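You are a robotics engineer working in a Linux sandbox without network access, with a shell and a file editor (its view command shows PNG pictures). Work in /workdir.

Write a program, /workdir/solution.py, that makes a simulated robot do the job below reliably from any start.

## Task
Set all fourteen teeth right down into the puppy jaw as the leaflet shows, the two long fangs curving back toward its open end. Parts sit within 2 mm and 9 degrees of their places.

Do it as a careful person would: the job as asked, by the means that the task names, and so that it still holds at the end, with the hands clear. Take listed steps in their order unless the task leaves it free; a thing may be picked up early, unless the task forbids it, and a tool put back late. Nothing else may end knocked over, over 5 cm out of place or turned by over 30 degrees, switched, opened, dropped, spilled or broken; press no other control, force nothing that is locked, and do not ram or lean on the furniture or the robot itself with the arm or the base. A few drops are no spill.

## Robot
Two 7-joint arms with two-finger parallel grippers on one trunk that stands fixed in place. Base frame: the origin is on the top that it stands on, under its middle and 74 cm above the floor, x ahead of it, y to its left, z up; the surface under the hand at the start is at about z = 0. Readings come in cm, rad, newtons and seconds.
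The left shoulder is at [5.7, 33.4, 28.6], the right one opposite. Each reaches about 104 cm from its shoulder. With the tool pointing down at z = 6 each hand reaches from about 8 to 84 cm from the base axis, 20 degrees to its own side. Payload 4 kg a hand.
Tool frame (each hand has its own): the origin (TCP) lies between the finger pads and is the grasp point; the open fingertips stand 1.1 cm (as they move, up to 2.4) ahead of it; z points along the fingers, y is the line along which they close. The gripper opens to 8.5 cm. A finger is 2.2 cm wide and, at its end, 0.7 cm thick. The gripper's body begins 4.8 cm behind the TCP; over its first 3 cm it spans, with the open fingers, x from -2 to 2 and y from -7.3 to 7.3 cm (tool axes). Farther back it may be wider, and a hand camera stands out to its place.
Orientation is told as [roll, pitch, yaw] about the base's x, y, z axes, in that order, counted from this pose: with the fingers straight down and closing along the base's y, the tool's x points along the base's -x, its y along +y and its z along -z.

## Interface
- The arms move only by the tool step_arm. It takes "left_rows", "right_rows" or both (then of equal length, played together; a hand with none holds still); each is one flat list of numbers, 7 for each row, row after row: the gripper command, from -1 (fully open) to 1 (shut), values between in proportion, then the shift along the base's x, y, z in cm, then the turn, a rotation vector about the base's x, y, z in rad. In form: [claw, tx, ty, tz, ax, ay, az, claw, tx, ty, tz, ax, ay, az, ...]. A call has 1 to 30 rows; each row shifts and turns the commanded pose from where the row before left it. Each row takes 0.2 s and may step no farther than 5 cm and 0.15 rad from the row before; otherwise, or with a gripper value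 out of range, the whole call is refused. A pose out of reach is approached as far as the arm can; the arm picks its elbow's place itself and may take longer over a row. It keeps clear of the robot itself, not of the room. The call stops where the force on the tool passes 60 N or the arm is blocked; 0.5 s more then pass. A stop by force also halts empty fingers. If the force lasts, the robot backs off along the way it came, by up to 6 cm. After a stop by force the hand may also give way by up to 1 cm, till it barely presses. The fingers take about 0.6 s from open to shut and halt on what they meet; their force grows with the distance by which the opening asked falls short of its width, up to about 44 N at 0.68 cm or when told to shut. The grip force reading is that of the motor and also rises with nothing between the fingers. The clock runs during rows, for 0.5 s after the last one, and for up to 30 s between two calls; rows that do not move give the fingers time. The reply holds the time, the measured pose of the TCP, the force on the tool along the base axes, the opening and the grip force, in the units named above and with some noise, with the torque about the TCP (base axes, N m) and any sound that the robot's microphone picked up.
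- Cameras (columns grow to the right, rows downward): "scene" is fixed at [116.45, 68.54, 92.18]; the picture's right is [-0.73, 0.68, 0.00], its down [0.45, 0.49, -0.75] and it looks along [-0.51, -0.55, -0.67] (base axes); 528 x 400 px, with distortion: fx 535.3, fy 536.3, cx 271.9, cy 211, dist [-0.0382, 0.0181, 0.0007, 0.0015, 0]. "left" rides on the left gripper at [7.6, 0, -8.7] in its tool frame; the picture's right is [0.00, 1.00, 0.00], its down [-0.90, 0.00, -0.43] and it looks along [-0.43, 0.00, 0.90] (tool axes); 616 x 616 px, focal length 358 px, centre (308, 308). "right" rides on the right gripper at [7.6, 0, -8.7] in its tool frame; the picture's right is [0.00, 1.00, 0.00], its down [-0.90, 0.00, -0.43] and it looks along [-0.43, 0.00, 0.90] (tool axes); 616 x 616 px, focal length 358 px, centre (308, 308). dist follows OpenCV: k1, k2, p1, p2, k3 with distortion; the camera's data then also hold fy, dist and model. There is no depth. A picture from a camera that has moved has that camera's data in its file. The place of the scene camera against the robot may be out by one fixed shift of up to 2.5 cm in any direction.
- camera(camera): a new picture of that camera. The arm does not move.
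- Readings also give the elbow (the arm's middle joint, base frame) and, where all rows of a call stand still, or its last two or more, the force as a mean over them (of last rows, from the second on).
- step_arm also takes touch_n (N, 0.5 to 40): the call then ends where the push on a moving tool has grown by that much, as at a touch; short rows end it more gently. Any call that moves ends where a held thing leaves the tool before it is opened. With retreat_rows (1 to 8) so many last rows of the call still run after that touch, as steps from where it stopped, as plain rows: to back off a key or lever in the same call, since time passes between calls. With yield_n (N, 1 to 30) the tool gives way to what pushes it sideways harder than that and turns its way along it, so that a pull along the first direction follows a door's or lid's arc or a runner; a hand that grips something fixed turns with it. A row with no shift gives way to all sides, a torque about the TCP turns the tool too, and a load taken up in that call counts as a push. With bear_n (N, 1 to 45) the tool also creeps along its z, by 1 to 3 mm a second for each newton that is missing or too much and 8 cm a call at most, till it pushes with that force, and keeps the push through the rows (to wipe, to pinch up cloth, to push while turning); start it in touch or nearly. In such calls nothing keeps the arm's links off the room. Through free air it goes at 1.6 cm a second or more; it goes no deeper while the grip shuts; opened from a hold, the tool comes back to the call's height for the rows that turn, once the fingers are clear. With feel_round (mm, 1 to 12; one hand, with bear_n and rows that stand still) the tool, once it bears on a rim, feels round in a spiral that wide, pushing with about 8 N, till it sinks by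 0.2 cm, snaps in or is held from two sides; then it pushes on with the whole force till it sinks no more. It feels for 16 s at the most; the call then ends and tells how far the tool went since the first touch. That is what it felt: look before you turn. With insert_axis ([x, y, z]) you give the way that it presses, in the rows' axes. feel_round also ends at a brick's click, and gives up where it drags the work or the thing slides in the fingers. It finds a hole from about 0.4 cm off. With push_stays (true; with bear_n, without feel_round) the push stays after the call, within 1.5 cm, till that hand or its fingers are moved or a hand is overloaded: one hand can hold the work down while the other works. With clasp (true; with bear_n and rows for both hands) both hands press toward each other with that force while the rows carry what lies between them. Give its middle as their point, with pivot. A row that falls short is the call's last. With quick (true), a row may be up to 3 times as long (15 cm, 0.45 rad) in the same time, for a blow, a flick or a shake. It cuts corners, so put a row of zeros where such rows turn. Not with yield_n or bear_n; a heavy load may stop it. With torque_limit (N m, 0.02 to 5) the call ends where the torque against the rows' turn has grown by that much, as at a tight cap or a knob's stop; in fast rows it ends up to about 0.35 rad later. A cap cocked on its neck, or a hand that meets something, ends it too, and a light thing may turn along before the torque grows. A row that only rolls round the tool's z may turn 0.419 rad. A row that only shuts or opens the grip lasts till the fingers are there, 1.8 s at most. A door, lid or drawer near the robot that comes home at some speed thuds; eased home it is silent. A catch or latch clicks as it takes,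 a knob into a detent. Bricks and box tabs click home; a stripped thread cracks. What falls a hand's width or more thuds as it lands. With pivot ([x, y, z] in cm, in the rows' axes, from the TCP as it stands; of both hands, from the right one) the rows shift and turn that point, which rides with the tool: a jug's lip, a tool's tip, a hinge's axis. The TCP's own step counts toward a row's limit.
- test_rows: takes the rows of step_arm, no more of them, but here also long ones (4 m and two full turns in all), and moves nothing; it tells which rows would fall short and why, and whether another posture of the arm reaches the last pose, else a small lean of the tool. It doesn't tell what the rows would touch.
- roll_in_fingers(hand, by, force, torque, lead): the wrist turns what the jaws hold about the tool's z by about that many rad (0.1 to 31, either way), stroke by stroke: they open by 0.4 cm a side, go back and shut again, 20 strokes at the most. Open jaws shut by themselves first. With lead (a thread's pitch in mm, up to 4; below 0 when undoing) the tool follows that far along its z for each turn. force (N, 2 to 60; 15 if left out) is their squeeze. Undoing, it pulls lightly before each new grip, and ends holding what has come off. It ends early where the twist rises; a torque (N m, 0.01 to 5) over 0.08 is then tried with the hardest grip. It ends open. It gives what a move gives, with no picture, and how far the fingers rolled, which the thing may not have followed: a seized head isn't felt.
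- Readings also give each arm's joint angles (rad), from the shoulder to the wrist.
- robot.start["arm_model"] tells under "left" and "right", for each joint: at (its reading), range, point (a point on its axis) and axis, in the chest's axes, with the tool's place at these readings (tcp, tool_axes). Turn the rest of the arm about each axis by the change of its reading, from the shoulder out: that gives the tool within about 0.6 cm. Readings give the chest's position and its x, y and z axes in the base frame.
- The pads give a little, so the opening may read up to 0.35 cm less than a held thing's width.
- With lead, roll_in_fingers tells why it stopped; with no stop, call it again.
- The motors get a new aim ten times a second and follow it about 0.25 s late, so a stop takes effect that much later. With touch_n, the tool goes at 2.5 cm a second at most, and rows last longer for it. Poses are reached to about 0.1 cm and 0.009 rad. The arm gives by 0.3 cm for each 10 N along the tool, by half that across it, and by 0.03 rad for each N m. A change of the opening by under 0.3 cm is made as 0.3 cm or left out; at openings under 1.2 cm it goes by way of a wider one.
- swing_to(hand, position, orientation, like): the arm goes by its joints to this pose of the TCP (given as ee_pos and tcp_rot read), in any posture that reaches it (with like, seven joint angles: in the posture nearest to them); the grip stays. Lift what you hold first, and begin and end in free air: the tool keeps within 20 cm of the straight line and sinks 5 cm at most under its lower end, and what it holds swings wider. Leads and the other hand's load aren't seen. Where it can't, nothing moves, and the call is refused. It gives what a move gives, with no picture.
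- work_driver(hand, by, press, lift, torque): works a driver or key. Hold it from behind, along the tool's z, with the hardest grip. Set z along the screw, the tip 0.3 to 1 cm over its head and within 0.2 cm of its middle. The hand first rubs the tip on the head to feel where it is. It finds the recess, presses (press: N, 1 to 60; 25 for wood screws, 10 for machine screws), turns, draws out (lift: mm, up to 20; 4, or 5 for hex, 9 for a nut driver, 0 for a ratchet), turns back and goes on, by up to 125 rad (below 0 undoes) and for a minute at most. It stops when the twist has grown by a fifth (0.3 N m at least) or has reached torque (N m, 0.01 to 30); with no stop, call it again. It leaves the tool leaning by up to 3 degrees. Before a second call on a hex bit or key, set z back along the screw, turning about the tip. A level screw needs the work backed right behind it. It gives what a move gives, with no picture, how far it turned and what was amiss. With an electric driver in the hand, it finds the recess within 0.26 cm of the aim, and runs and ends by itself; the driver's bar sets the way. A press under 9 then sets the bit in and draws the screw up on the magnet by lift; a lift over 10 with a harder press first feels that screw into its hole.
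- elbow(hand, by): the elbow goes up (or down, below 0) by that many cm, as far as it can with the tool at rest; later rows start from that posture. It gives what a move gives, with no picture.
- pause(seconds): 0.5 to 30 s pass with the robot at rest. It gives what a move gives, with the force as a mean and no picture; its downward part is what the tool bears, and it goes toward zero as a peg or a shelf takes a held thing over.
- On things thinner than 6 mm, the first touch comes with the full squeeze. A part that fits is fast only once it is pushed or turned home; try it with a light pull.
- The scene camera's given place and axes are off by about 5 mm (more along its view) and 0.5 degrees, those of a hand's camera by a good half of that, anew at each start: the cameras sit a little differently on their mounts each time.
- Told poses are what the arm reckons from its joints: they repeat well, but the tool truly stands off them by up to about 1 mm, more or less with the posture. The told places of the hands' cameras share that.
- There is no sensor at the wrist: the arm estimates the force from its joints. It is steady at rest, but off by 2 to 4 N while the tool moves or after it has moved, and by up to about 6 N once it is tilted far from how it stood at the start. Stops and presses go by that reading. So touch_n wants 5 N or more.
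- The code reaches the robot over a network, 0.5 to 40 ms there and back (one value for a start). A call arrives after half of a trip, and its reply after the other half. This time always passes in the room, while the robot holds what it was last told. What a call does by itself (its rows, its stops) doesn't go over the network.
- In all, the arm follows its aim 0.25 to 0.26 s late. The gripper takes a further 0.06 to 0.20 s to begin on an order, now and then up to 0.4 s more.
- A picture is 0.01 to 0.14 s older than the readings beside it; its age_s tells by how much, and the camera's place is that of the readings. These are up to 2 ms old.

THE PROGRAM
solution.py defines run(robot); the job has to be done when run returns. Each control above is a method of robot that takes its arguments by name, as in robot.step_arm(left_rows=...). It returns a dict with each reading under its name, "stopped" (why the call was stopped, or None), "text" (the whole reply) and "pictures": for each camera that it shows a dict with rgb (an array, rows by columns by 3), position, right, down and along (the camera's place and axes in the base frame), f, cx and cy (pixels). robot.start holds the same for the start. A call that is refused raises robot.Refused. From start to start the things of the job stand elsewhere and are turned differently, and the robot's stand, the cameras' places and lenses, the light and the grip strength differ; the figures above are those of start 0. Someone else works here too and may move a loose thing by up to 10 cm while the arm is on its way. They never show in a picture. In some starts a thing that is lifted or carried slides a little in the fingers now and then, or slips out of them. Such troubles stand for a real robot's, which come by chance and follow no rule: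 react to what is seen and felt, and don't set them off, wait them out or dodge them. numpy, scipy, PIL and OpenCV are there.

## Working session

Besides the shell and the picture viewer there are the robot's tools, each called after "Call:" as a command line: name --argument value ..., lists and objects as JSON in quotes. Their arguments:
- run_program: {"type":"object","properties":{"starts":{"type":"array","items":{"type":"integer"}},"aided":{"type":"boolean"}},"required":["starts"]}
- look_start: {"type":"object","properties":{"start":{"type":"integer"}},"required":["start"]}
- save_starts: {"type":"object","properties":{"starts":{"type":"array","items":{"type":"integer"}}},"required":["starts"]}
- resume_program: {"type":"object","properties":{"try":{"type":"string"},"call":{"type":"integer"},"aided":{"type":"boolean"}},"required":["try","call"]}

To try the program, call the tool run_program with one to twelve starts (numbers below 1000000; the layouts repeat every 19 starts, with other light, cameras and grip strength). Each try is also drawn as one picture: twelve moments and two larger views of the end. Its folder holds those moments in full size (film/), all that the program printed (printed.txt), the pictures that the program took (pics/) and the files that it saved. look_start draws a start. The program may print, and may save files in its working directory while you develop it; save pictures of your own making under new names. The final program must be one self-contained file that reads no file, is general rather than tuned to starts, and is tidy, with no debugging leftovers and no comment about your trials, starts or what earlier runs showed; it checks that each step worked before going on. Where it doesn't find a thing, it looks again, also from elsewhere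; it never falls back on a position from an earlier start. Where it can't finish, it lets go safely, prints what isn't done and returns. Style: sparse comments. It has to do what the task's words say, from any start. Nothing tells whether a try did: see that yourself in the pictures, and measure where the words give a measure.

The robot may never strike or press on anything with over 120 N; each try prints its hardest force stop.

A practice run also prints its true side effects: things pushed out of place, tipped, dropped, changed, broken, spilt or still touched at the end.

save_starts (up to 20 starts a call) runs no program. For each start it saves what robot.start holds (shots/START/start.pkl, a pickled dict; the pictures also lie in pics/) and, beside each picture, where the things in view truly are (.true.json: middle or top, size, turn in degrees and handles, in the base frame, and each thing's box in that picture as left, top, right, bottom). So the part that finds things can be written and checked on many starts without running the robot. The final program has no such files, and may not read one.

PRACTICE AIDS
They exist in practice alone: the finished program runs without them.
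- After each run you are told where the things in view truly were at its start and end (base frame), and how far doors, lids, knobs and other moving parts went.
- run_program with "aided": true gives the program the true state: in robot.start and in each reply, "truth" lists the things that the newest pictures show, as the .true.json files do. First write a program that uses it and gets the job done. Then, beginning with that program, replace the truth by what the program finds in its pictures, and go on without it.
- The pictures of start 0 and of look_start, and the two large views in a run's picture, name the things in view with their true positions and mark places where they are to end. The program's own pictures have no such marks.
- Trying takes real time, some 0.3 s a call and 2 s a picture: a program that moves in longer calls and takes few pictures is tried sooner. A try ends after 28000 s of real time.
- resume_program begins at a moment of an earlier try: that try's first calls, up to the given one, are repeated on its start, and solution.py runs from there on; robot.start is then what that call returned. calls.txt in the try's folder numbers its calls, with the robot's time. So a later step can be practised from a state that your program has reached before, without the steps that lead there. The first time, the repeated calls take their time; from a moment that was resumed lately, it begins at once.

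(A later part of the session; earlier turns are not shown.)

```bash
cd /workdir; wc -l src/*; cat src/a_shapes.py; cat mk.sh; cat src/z_debug.py
```

```text
  219 src/a_shapes.py
  464 src/b_vision.py
  180 src/c_arm.py
  275 src/d_job.py
   26 src/z_debug.py
 1164 total
"""Set the fourteen teeth into the puppy jaw, in the order of the leaflet.

Lengths are in cm, poses are 4 x 4 matrices in the base frame.
"""
from dataclasses import dataclass
from functools import cached_property
from itertools import product

import cv2
import numpy as np
from scipy.optimize import least_squares
from scipy.spatial.transform import Rotation

# ---------------------------------------------------------------- geometry

X, Y, Z = np.eye(3)


def frame(at=(0, 0, 0), turn=(0, 0, 0)):
    pose = np.eye(4)
    pose[:3, :3] = cv2.Rodrigues(np.array(turn, float))[0]
    pose[:3, 3] = at
    return pose


def level(x, y, z, yaw):
    return frame((x, y, z), (0, 0, yaw))


def inverse(pose):
    result = np.eye(4)
    result[:3, :3] = pose[:3, :3].T
    result[:3, 3] = -pose[:3, 3] @ pose[:3, :3]
    return result


def apply(pose, points):
    return np.asarray(points, float) @ pose[:3, :3].T + pose[:3, 3]


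def shifted(pose, by):
    return frame(by) @ pose


def turn_between(a, b):
    return Rotation.from_matrix(b[:3, :3] @ a[:3, :3].T).as_rotvec()


def heading(pose):
    return np.arctan2(pose[1, 0], pose[0, 0])


def wrap(angle):
    return (angle + np.pi) % (2 * np.pi) - np.pi


def norm(v):
    return float(np.linalg.norm(v))


def gap(a, b):
    """Level distance between two poses."""
    return norm(a[:2, 3] - b[:2, 3])


def ramp(value, low, high):
    return np.clip((value - low) / (high - low), 0, 1)


# ---------------------------------------------------------------- the parts
# A tooth's origin is the tip of its root, z up, y toward the jaw's open end.


def section(z, half_x, half_y, power=2.0, y=0.0):
    angle = np.arange(24) * np.pi / 12
    c, s = np.cos(angle), np.sin(angle)
    return np.c_[half_x * np.sign(c) * abs(c) ** (2 / power),
                 y + half_y * np.sign(s) * abs(s) ** (2 / power), np.full(24, z)]


def rectangle(z, half_x, half_y):
    return np.array([[i * half_x, j * half_y, z] for i, j in ((1, 1), (-1, 1), (-1, -1), (1, -1))])


def cheek_crown(half_x, half_y, top, cusp_x, cusp_y, cusps):
    body = [section(z, half_x - less, half_y - less * 1.05, 3.6)
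            for z, less in ((1.6, 0.064), (2.02, 0), (2.45, 0.017), (2.81, 0.145))]
    return [np.vstack(body)] + [
        np.vstack([section(2.81 + (top - 2.81) * t, cusp_x * s, cusp_y * s, y=y)
                   for t, s in ((0, 1), (0.5, 0.66), (1, 0.08))]) for y in cusps]


def incisor_crown():
    return [np.vstack([section(*s, 3.4) for s in (
        (1.6, 0.632, 0.575), (2.16, 0.695, 0.625), (2.93, 0.71, 0.51), (3.8, 0.57, 0.125))])]


def fang_crown():
    rings = [section(z, half_x, half_y, 2.8, y) for z, y, half_x, half_y in (
        (2.02, 0, 0.925, 1.1), (3.0, 0, 0.94, 1.06), (3.96, 0, 0.87, 0.98),
        (4.93, 0.21, 0.68, 0.735), (5.89, 0.54, 0.45, 0.53), (6.84, 1.26, 0.05, 0.1))]
    return [np.vstack(pair) for pair in zip(rings, rings[1:])]


@dataclass(eq=False)
class Kind:
    name: str
    root: tuple        # half width, half length, height
    crown: list        # convex pieces
    hue: float         # of the root, degrees
    vivid: float       # the root's least saturation
    close_along: int   # the axis that the fingers close along
    width: float       # between the fingers
    two_way: bool      # the same after half a turn

    @cached_property
    def parts(self):
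        a, b, height = self.root
        root = np.vstack([rectangle(0, a - 0.14, b - 0.14), rectangle(0.22, a, b), rectangle(height, a, b)])
        return [root] + self.crown

    @cached_property
    def points(self):
        return np.vstack(self.parts)

    @cached_property
    def top(self):
        return self.points[:, 2].max()


LARGE = Kind("large cheek tooth", (0.6, 1.6, 1.6),
             cheek_crown(0.87, 1.955, 4.42, 0.685, 0.776, (-0.85, 0.85)), 272, 0.2, 0, 1.68, True)
MEDIUM = Kind("medium cheek tooth", (0.5, 1.12, 1.6),
              cheek_crown(0.76, 1.452, 4.12, 0.628, 0.72, (0,)), 130, 0.22, 0, 1.47, True)
SMALL = Kind("small cheek tooth", (0.45, 0.755, 1.6),
             cheek_crown(0.69, 1.05, 3.7, 0.553, 0.783, (0,)), 45, 0.45, 0, 1.36, True)
INCISOR = Kind("incisor", (0.495, 0.4, 1.6), incisor_crown(), 218, 0.38, 1, 1.19, True)
FANG = Kind("fang", (0.66, 0.8, 2.02), fang_crown(), 0, 0.5, 0, 1.85, False)
KINDS = (LARGE, MEDIUM, SMALL, INCISOR, FANG)

GUM_TOP = 4.4
RIM = 0.18
TRAY = (10.0, 12.0)
TRAY_TOP = 1.8
TRAY_FLOOR = 0.7


@dataclass(eq=False)
class Socket:
    kind: Kind
    x: float
    y: float

    @property
    def mouth(self):
        return np.array([self.x, self.y, 0.0])

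    @property
    def seat(self):
        return frame((self.x, self.y, -self.kind.root[2]))


# The jaw's origin is in the plane of the gum's top, y toward its open end.
SOCKETS = [Socket(kind, side * x, y) for kind, x, y in (
    (LARGE, 6.8, 6.8), (MEDIUM, 6.1, 1.9), (SMALL, 5.5, -2.1), (INCISOR, 3.9, -9.2),
    (INCISOR, 2.34, -9.75), (INCISOR, 0.78, -10.0), (FANG, 5.6, -6.7)) for side in (-1, 1)]
HALF_GUM = np.array([(2.5, -11.1), (5.65, -10.2), (7.4, -6.85), (7.0, -2.5), (8.75, 9.3), (8.2, 10.2),
                     (6.3, 10.2), (5.65, 9.4), (4.1, -2.3), (3.85, -6.85), (2.0, -8.35)])
GUM = np.vstack([HALF_GUM, HALF_GUM[::-1] * (-1, 1)])


@dataclass(eq=False)
class Tooth:
    kind: Kind
    pose: np.ndarray
    sunk: bool = True   # its root stands in a hole

    @property
    def points(self):
        return apply(self.pose, self.kind.points)

    @property
    def middle(self):
        return apply(self.pose, (0, 0, self.kind.top / 2))


# ---------------------------------------------------------------- the hand

DOWN = frame(turn=(0, np.pi, 0))
OPEN = 8.5


def tip_ahead(opening):
    """How far the fingertips stand ahead of the TCP."""
    return np.sqrt(5.5 ** 2 - (opening / 2 - 0.7) ** 2) - 3.1


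def hand_boxes(opening, wider=0.0):
    """Camera, wrist, palm, fingers and knuckles in the tool frame, as (low corner, high corner)."""
    tip, inner = tip_ahead(opening), opening / 2
    boxes = [((2, -2.6, -14), (10.3, 2.6, -7.0)), ((-4.5, -5, -35), (4.5, 5, -9)),
             ((-2.2, -7.3, -12), (2.2, 7.3, -4.8))]
    for half, near, far, back, front in ((1.1, 0, 0.7, 4.8, 0), (0.8, 0.7, 1.6, 4.8, 0.7),
                                         (1.9, 0.1, 3.2, 8.0, 4.2)):
        near, far = inner + near, inner + far + wider
        boxes += [((-half, near, tip - back), (half, far, tip - front)),
                  ((-half, -far, tip - back), (half, -near, tip - front))]
    return np.array(boxes)


def clearance(tool, boxes, points):
    """The least distance from the hand to the points."""
    if not len(points):
        return np.inf
    local = apply(inverse(tool), points)[:, None]
    outside = np.maximum(boxes[:, 0] - local, local - boxes[:, 1])
    return float((np.linalg.norm(np.maximum(outside, 0), axis=-1) + np.minimum(outside.max(-1), 0)).min())


#!/bin/bash
cd /workdir; cat src/[a-y]_*.py src/z_debug.py > solution.py; python3 -c "import solution"


np.set_printoptions(precision=2, suppress=True, linewidth=200, legacy="1.25")
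LOG = []
def DBG(*a):
    if a[0] is not None:
        LOG.append(" ".join(f"{x:.2f}" if isinstance(x, (float, np.floating)) else str(x) for x in a))
_run = run
def run(robot):
    import pickle, traceback
    views = []
    cv = Camera.view
    def view(self, picture, tool=None, opening=OPEN):
        v = cv(self, picture, tool, opening)
        views.append(dict(picture=picture, gains=self.TABLE / np.median(self.tints[:9], axis=0), mount=self.mount, tool=tool, opening=opening))
        LOG.append(f"[view {len(views) - 1}]")
        return v
    Camera.view = view
    try:
        _run(robot)
    except Exception:
        LOG.append(traceback.format_exc()); print(traceback.format_exc()[-600:])
    finally:
        Camera.view = cv
        open("log.txt", "w").write("\n".join(LOG).replace("]\n  ", "]  ") + "\n")
        pickle.dump(views, open("views.pkl", "wb"))
```

```bash
cd /workdir; cat src/b_vision.py
```

```text
# ---------------------------------------------------------------- pictures


class Camera:
    """Keeps a camera's error on its mount, and evens out its colour cast by the table top."""

    TABLE = np.array([1.09, 1.0, 0.84])

    def __init__(self):
        self.mount = np.eye(4)
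        self.tints = []

    def view(self, picture, tool=None, opening=OPEN):
        pixels = picture["rgb"][::4, ::4, :3].reshape(-1, 3) + 1.0
        plain = pixels[pixels[:, 0] < 1.35 * pixels[:, 1]]
        bright = np.median(plain[plain[:, 1] >= np.percentile(plain[:, 1], 80)], axis=0)
        self.tints.append(bright / bright[1])
        gains = self.TABLE / np.median(self.tints[:9], axis=0)
        return View(picture, gains, self.mount, tool, opening)


class View:
    """A picture with its camera; tool and opening are given for a hand's camera."""

    def __init__(self, picture, gains, mount, tool, opening):
        self.rgb = np.ascontiguousarray(picture["rgb"][..., :3] * gains, np.float32)
        axes = np.stack([picture["right"], picture["down"], picture["along"]], axis=1)
        self.told = frame(picture["position"], Rotation.from_matrix(axes).as_rotvec())
        self.pose = self.told @ mount
        self.focal = np.array([picture["f"], picture.get("fy", picture["f"])])
        self.centre = np.array([picture["cx"], picture["cy"]]) - 0.5
        self.dist = picture.get("dist")
        self.tool, self.opening = tool, opening
        self.size = np.array(self.rgb.shape[1::-1])
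        self.root_maps = {}

    @property
    def eye(self):
        return self.pose[:3, 3]

    def project(self, points):
        local = (points - self.eye) @ self.pose[:3, :3]
        xy = local[..., :2] / np.maximum(local[..., 2:], 0.5)
        if self.dist is not None:
            r2 = np.minimum((xy ** 2).sum(-1, keepdims=True), 1.0)
            xy = xy * (1 + self.dist[0] * r2 + self.dist[1] * r2 ** 2)
        return self.centre + self.focal * xy

    def on_level(self, pixel, z):
        ray = self.pose[:3, :3] @ np.append((pixel - self.centre) / self.focal, 1)
        return self.eye + ray * (z - self.eye[2]) / min(ray[2], -1e-3)

    def shows(self, points, margin=3):
        """Which points are in the picture and not behind the camera's own hand."""
        pixels = self.project(points)
        shown = ((pixels > margin) & (pixels < self.size - 1 - margin)).all(-1)
        if self.tool is not None:
            back = inverse(self.tool)
            eye = apply(back, self.eye)
            rays = apply(back, points) - eye
            rays[abs(rays) < 1e-6] = 1e-6
            for low, high in hand_boxes(self.opening)[2:] + np.array([[-0.1, 0, -0.1], [0.1, 0, 0.1]]):
                a, b = (low - eye) / rays, (high - eye) / rays
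                enter, leave = np.minimum(a, b).max(-1), np.maximum(a, b).min(-1)
                shown &= (enter > leave) | (enter > 1)
        return shown

    @cached_property
    def gradients(self):
        smooth = cv2.GaussianBlur(np.sqrt(self.rgb + 8), (0, 0), 0.8)
        return np.gradient(smooth, axis=1), np.gradient(smooth, axis=0)

    @cached_property
    def hsv(self):
        return cv2.cvtColor(cv2.GaussianBlur(self.rgb, (0, 0), 0.8), cv2.COLOR_RGB2HSV)

    @cached_property
    def ivory(self):
        smooth = cv2.GaussianBlur(self.rgb, (0, 0), 0.8) + 4
        red, green, blue = np.moveaxis(smooth, -1, 0)
        return (ramp(red / blue, 0.9, 1.0) * ramp(red / green, 1.4, 1.25)
                * ramp(self.hsv[..., 1], 0.55, 0.42) * ramp(green, 40, 80))

    @cached_property
    def pink(self):
        red, green, blue = np.moveaxis(self.rgb, -1, 0)
        return ramp(red - green - 1.5 * np.maximum(green - blue, 0), 8, 60) * ramp(red, 70, 130)

    @cached_property
    def slate(self):
        red, green, blue = np.moveaxis(cv2.GaussianBlur(self.rgb, (0, 0), 1.0) + 4, -1, 0)
        return (ramp(blue / red, 0.86, 0.98) * ramp(blue / red, 1.9, 1.6) * ramp(green / red, 1.55, 1.35)
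                * ramp(green, 200, 165))

    def root_colour(self, kind):
        if kind not in self.root_maps:
            hue, saturation, value = np.moveaxis(self.hsv, -1, 0)
            off = abs((hue - kind.hue + 180) % 360 - 180)
            self.root_maps[kind] = (ramp(off, 34, 18) * ramp(saturation, kind.vivid, kind.vivid + 0.15)
                                    * ramp(value, 15, 35))
        return self.root_maps[kind]


def sample(image, pixels, how=cv2.INTER_LINEAR):
    pixels = np.asarray(pixels, np.float32)
    return cv2.remap(image, pixels[..., 0], pixels[..., 1], how, borderMode=cv2.BORDER_REPLICATE)


def peak_offset(before, at, after):
    return 0.5 * (before - after) / np.minimum(before - 2 * at + after, -1e-6)


def paint(view, kind, pose, mask, corner=(0, 0), parts=slice(None)):
    for part in kind.parts[parts]:
        pixels = np.clip(view.project(apply(pose, part)) - corner, -2000, 2000)
        cv2.fillConvexPoly(mask, cv2.convexHull(np.round(pixels * 16).astype(np.int32)), 1, shift=4)
    return mask


def covered_by(view, teeth):
    mask = np.zeros(view.rgb.shape[:2], np.uint8)
    for tooth in teeth:
        paint(view, tooth.kind, tooth.pose, mask, parts=slice(int(tooth.sunk), None))
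    return cv2.dilate(mask, np.ones((5, 5), np.uint8))


# ---------------------------------------------------------------- fitting poses


@dataclass
class Marks:
    """Points of a thing, each seen on a line through a pixel."""
    view: View
    points: np.ndarray
    pixels: np.ndarray
    normals: np.ndarray
    spread: float

    def misses(self, pose):
        return ((self.view.project(apply(pose, self.points)) - self.pixels) * self.normals).sum(-1)


def solve_pose(prior, play, about, marks, start=None):
    """The pose that fits the marks; play is its spread about prior, in the axes of about."""
    play = np.array(play, float)
    local = inverse(about) @ prior

    def pose_at(x):
        return about @ frame(x[:3] * play[:3], x[3:] * play[3:]) @ local

    def misses(x):
        pose = pose_at(x)
        return np.concatenate([m.misses(pose) for m in marks])

    x = np.zeros(6)
    if start is not None:
        step = inverse(about) @ start @ inverse(local)
        x = np.r_[step[:3, 3], turn_between(np.eye(4), step)] / play
    spread = np.concatenate([np.full(len(m.points), m.spread) for m in marks])
    for tolerance in (3.0, 1.5, 0.8, 0.6, 0.6):
        miss = misses(x)
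        slope = np.stack([(misses(x + d) - miss) / 1e-3 for d in np.eye(6) * 1e-3], axis=1)
        weighted = slope.T / (spread ** 2 * (1 + (miss / tolerance) ** 2))
        x = x - np.linalg.solve(weighted @ slope + np.eye(6), weighted @ miss + x)
    return pose_at(x)


def outline(view, tooth, covered=None, spacing=1.5):
    """The tooth's visible outline: its points, pixels, outward normals, and which are of the root."""
    kind = tooth.kind
    from_above = apply(inverse(tooth.pose), view.eye)[2] > kind.root[2]
    hulls = []
    for index in range(int(tooth.sunk), len(kind.parts)):
        pixels = view.project(apply(tooth.pose, kind.parts[index]))
        order = cv2.convexHull(pixels.astype(np.float32), returnPoints=False)[:, 0]
        corners = pixels[order]
        sides = np.roll(corners, -1, axis=0) - corners
        lengths = np.maximum(np.linalg.norm(sides, axis=1), 1e-6)
        normals = sides[:, ::-1] * (1, -1) / lengths[:, None]
        hulls.append((index, kind.parts[index][order], corners, normals, lengths))
    rows = []
    for index, points, corners, normals, lengths in hulls:
        along = np.r_[0, np.cumsum(lengths)]
        at = np.arange(0.5, min(along[-1], 900), spacing)
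        side = np.searchsorted(along, at) - 1
        part = ((at - along[side]) / lengths[side])[:, None]
        points = points[side] * (1 - part) + np.roll(points, -1, axis=0)[side] * part
        pixels = view.project(apply(tooth.pose, points))
        keep = np.ones(len(at), bool)
        for other, _, other_corners, other_normals, _ in hulls:
            in_front = other == 0 if from_above else index == 0
            if other != index and not in_front:
                keep &= (pixels @ other_normals.T - (other_corners * other_normals).sum(1)).max(1) > 0.8
        rows.append(np.c_[points, pixels, normals[side], np.full(len(at), index == 0)][keep])
    rows = np.vstack(rows)
    keep = view.shows(apply(tooth.pose, rows[:, :3]), margin=8)
    if covered is not None and len(rows):
        keep &= sample(covered, rows[None, :, 3:5], cv2.INTER_NEAREST)[0] == 0
    rows = rows[keep]
    return rows[:, :3], rows[:, 3:5], rows[:, 5:7], rows[:, 7] > 0


def edge_strength(view, pixels, normals):
    across, down = (sample(g, pixels) for g in view.gradients)
    return np.linalg.norm(across * normals[:, None, :1] + down * normals[:, None, 1:], axis=-1)


def colour_inside(view, kind, pixels, normals, of_root):
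    inside = pixels - 2.2 * normals[:, None]
    return np.where(of_root[:, None], sample(view.root_colour(kind), inside), sample(view.ivory, inside))


def outline_marks(view, tooth, reach, covered=None):
    """Marks on the edges within reach pixels of the outline, and the outline's length."""
    points, pixels, normals, of_root = outline(view, tooth, covered)
    if not len(points):
        return Marks(view, points, pixels, normals, 1.0), 0
    steps = np.arange(-reach - 1.5, reach + 1.51, 0.25)
    line = pixels[:, None] + steps[:, None] * normals[:, None]
    profile = sample(view.rgb, line, cv2.INTER_CUBIC)
    edge = np.linalg.norm(profile[:, 6:] - profile[:, :-6], axis=-1)
    steps, line = steps[3:-3], line[:, 3:-3]
    peaks = (edge[:, 1:-1] >= edge[:, :-2]) & (edge[:, 1:-1] > edge[:, 2:]) & (edge[:, 1:-1] > 10)
    merit = (np.sqrt(edge) * np.exp(-0.5 * (steps / reach) ** 2)
             * (0.3 + colour_inside(view, tooth.kind, line, normals, of_root)))[:, 1:-1] * peaks
    row, best = np.arange(len(points)), merit.argmax(1) + 1
    offset = steps[best] + 0.25 * peak_offset(*(edge[row, best + i] for i in (-1, 0, 1)))
    found = peaks.any(1)
    return Marks(view, points[found], (pixels + offset[:, None] * normals)[found], normals[found], 1.0), len(row)


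def agreement(view, tooth, covered=None):
    """The share of the outline that lies on an edge; None where too little of it shows."""
    marks, length = outline_marks(view, tooth, 2, covered)
    return (abs(marks.misses(tooth.pose)) < 0.9).sum() / length if length >= 15 else None


def best_shift(view, tooth, radius, covered=None):
    """The shift in the picture that lays the outline best on the tooth, with its merit."""
    _, pixels, normals, of_root = outline(view, tooth, covered, spacing=3)
    if len(pixels) < 8:
        return np.zeros(2), 0.0
    steps = np.linspace(-radius, radius, 2 * int(np.ceil(radius / 1.5)) + 1)
    shifts = np.array(list(product(steps, steps)))
    moved = pixels[:, None] + shifts
    edge = edge_strength(view, moved, normals)
    merit = (edge / (edge + 0.3) * (0.25 + 0.75 * colour_inside(view, tooth.kind, moved, normals, of_root)))
    merit = merit.mean(0)
    return shifts[merit.argmax()], float(merit.max())


def slid_on_level(view, tooth, shift):
    middle = tooth.middle
    there = view.on_level(view.project(middle) + shift, middle[2])
    return Tooth(tooth.kind, shifted(tooth.pose, there - middle), tooth.sunk)


def fit_tooth(views, tooth, play, about=None, prior=None, reaches=(3, 2, 1.5)):
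    prior = tooth.pose if prior is None else prior
    about = frame(tooth.middle) if about is None else about
    for reach in reaches:
        marks = [outline_marks(view, tooth, reach)[0] for view in views]
        tooth = Tooth(tooth.kind, solve_pose(prior, play, about, marks, tooth.pose), tooth.sunk)
    return tooth


# ---------------------------------------------------------------- jaw and trays


def plan_grid(half_x, half_y, cell):
    nx, ny = int(half_x / cell), int(half_y / cell)
    return np.stack(np.meshgrid(np.arange(-nx, nx + 1), np.arange(-ny, ny + 1)), -1) * cell


def match_plan(views, feature, z, stencil, middle, radius, cell, yaws, away_from=()):
    """Lay a stencil (a function of x, y) on the pictures' plan at height z: best pose and its merit."""
    grid = plan_grid(radius + 17, radius + 17, cell) + middle[:2]
    points = np.dstack([grid, np.full(grid.shape[:2], z)])
    total, count = np.zeros((2, *grid.shape[:2]), np.float32)
    for view in views:
        shown = view.shows(points)
        total += shown * (2 * sample(getattr(view, feature), view.project(points)) - 1)
        count += shown
    plan = total / np.maximum(count, 1)
    local = plan_grid(17, 17, cell)
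    edge = len(local) // 2
    places = grid[edge:-edge, edge:-edge]
    allowed = np.ones(places.shape[:2], bool)
    for pose in away_from:
        allowed &= np.linalg.norm(places - pose[:2, 3], axis=-1) > 16
    best, best_merit = None, -np.inf
    for yaw in yaws:
        weights = stencil(local @ level(0, 0, 0, yaw)[:2, :2]).astype(np.float32)
        weights /= 2 * np.where(weights > 0, weights[weights > 0].sum(), -weights[weights < 0].sum())
        merit = np.where(allowed, cv2.matchTemplate(plan, weights, cv2.TM_CCORR), -1)
        if merit.max() > best_merit:
            best_merit = float(merit.max())
            best = level(*places[np.unravel_index(merit.argmax(), merit.shape)], z, yaw)
    return best, best_merit


def draw_gum():
    gum = np.zeros((360, 360), np.uint8)
    cv2.fillPoly(gum, [np.round((GUM + 18) * 160).astype(np.int32)], 1, shift=4)
    x, y = np.meshgrid(np.arange(360) / 10 - 18, np.arange(360) / 10 - 18)
    outside = cv2.distanceTransform(1 - gum, cv2.DIST_L2, 5) / 10
    tongue = (x / 3.2) ** 2 + ((y - 1.8) / 8) ** 2 < 1
    weights = gum - 1.0 * ((outside > 0.2) & (outside < 2.5) & ~tongue)
    for socket in SOCKETS:
        half_x, half_y, _ = socket.kind.root
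        weights[(abs(x - socket.x) < half_x + RIM) & (abs(y - socket.y) < half_y + RIM)] = -2
    return weights.astype(np.float32)


GUM_WEIGHTS = draw_gum()


def gum_stencil(xy):
    return sample(GUM_WEIGHTS, (xy + 18) * 10)


def jaw_stencil(xy):
    radius = np.hypot(xy[..., 0] / 8.5, xy[..., 1] / 10.5)
    return 1.0 * (radius < 1) - ((radius > 1.3) & (radius < 1.6))


def tray_stencil(xy):
    outside = (abs(xy) - TRAY).max(-1)
    return ramp(-outside, 0, 0.4) - ramp(outside, 0, 0.4) * (outside < 2)


WORK_MIDDLE = np.array([50.0, 0.0])


def spot_jaw(views):
    pose, merit = match_plan(views, "pink", 3.0, jaw_stencil, WORK_MIDDLE, 55, 0.6,
                             np.radians(np.arange(0, 180, 20)))
    return pose if merit > 0.4 else None


def spot_tray(views, away_from, middle=WORK_MIDDLE, radius=65):
    pose, merit = match_plan(views, "slate", 1.5, tray_stencil, middle, radius, 0.6,
                             np.radians(np.arange(0, 180, 6)), away_from)
    if merit < 0.5:
        return None
    return match_plan(views, "slate", 1.5, tray_stencil, pose[:2, 3], 1.5, 0.2,
                      heading(pose) + np.radians(np.arange(-5, 5.1, 1)))[0]


def outline_jaw(view, near, radius):
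    """The jaw's pose from the shape of its gum, to a few millimetres."""
    pose, merit = match_plan([view], "pink", GUM_TOP, gum_stencil, near, radius, 0.3,
                             np.radians(np.arange(0, 360, 5)))
    pose, merit = match_plan([view], "pink", GUM_TOP, gum_stencil, pose[:2, 3], 1, 0.12,
                             heading(pose) + np.radians(np.arange(-4, 4.1, 0.8)))
    return pose if merit > 0.3 else None


def rim_marks(view, jaw, sockets, reach, covered=None):
    """Marks on the middles of the open sockets, found by the two edges of their rims."""
    cell, found = 0.02, []
    for socket in sockets:
        half = np.array(socket.kind.root[:2]) + 0.017
        local = plan_grid(*(half + RIM + 0.12), cell)
        steps = int(reach / cell)
        grid = plan_grid(*(local[-1, -1] + (steps + 0.5) * cell), cell)
        border = apply(jaw, section(0, *(half + RIM + 0.05), 8) + socket.mouth)
        if not view.shows(border, margin=8).all():
            continue
        if covered is not None and sample(covered, view.project(border)[None], cv2.INTER_NEAREST).any():
            continue
        points = apply(jaw, np.dstack([grid, np.zeros(grid.shape[:2])]) + socket.mouth)
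        patch = cv2.GaussianBlur(sample(view.rgb, view.project(points), cv2.INTER_CUBIC), (0, 0), 1)
        merit = 0
        for axis in (0, 1):
            edge = np.sqrt(np.linalg.norm(np.gradient(patch, axis=1 - axis), axis=2))
            lines = sum(np.exp(-0.5 * ((abs(local[..., axis]) - half[axis] - out) / 0.03) ** 2)
                        * (abs(local[..., 1 - axis]) < half[1 - axis] + out) for out in (0, RIM))
            merit = merit + cv2.matchTemplate(edge, (lines / lines.sum()).astype(np.float32), cv2.TM_CCORR)
        i, j = np.unravel_index(merit.argmax(), merit.shape)
        if min(i, j) > 0 and max(i, j) < 2 * steps and merit[i, j] > 3.0:
            shift = np.array([j + peak_offset(*merit[i, j - 1:j + 2]) - steps,
                              i + peak_offset(*merit[i - 1:i + 2, j]) - steps, 0]) * cell
            found.append(np.r_[socket.mouth, view.project(apply(jaw, socket.mouth + shift))])
    found = np.repeat(np.reshape(found, (-1, 5)), 2, axis=0)
    return Marks(view, found[:, :3], found[:, 3:], np.tile(np.eye(2), (len(found) // 2, 1)), 0.15)


def fit_mount(marks, jaw):
    """The camera's error on its mount and the jaw's pose, from rims seen from several sides."""
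    def unpack(x):
        return (frame(x[:3] * 0.3, x[3:6] * 0.005),
                level(*(jaw[:2, 3] + x[6:8] * 3), GUM_TOP + x[8] * 0.04, heading(jaw) + x[9] * 0.3))

    def misses(x):
        mount, pose = unpack(x)
        for m, sway in zip(marks, x[10:].reshape(-1, 6)):
            m.view.pose = shifted(m.view.told @ mount @ frame(turn=sway[3:] * 4e-4), sway[:3] * 0.02)
        return np.concatenate([m.misses(pose) / m.spread for m in marks] + [x])

    fit = least_squares(misses, np.zeros(10 + 6 * len(marks)), loss="soft_l1", f_scale=2.0, max_nfev=40)
    seen = misses(fit.x)[:-len(fit.x)]
    sound = np.mean(abs(seen) < 3) > 0.8 and abs(fit.x).max() < 5
    return unpack(fit.x) if sound else None


# ---------------------------------------------------------------- teeth on a tray


def crown_blobs(view, tray):
    """The bright blobs on a tray: a picture of their labels, and their middles."""
    area = np.zeros(view.rgb.shape[:2], np.uint8)
    corners = view.project(apply(tray, rectangle(0.3, TRAY[0] - 1.2, TRAY[1] - 1.2)))
    cv2.fillConvexPoly(area, np.clip(corners, -3000, 3000).astype(np.int32), 1)
    smooth = np.log(cv2.GaussianBlur(view.rgb, (0, 0), 0.8) + 8)
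    warmth = 2.0 * smooth[..., 0] - 1.3 * smooth[..., 2]
    ground = cv2.medianBlur(np.clip(warmth * 50, 0, 255).astype(np.uint8), 75) / 50
    ground = np.minimum(ground, np.median(warmth[area > 0]) + 0.15) if area.any() else ground
    bright = (warmth - ground > 0.34) & (view.ivory > 0.2) & (area > 0)
    bright = cv2.morphologyEx(bright.astype(np.uint8), cv2.MORPH_OPEN, np.ones((3, 3), np.uint8))
    count, labels, stats, middles = cv2.connectedComponentsWithStats(bright)
    return np.where(area > 0, labels, -1), [m for m, s in zip(middles[1:], stats[1:]) if s[4] > 50]


def overlap(view, labels, tooth):
    """How well the crown's shape covers the blob under it."""
    mask = paint(view, tooth.kind, tooth.pose, np.zeros(labels.shape, np.uint8), parts=slice(1, None))
    mask = (mask > 0) & (labels >= 0)
    under = labels[mask]
    if not under.any():
        return 0.0
    blob = labels == np.bincount(under[under > 0]).argmax()
    return (blob & mask).sum() / (blob | mask).sum()


STANDING_PLAY = (0.5, 0.5, 0.03, 0.01, 0.01, 0.02)


def teeth_on_tray(views, tray):
    """Tell each standing tooth by the kind and turn whose outline fits best in all views."""
    blobs = [crown_blobs(view, tray) for view in views]
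    teeth = []
    for view, (_, middles) in zip(views, blobs):
        for pixel in middles:
            if covered_by(view, teeth)[int(pixel[1]), int(pixel[0])]:
                continue
            guesses = []
            for kind, flip in product(KINDS, (0, np.pi)):
                if flip and kind.two_way:
                    continue
                x, y, _ = view.on_level(pixel, TRAY_FLOOR + 0.6 * kind.root[2] + 0.4 * kind.top)
                tooth = Tooth(kind, level(x, y, TRAY_FLOOR, heading(tray) + flip))
                tooth = slid_on_level(view, tooth, best_shift(view, tooth, 9)[0])
                tooth = fit_tooth(views, tooth, STANDING_PLAY, reaches=(4, 2))
                shares = [(share + overlap(v, labels, tooth)) / 2 for v, (labels, _) in zip(views, blobs)
                          if (share := agreement(v, tooth)) is not None]
                guesses.append((np.mean(shares) if shares else 0, tooth))
            share, tooth = max(guesses, key=lambda guess: guess[0])
            DBG("tray", tooth.kind.name, tooth.pose[:2, 3], sorted([round(g[0], 2) for g in guesses])[::-1][:3])
            if share > 0.65 and all(gap(tooth.pose, other.pose) > 2 for other in teeth):
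                teeth.append(tooth)
    return teeth
```

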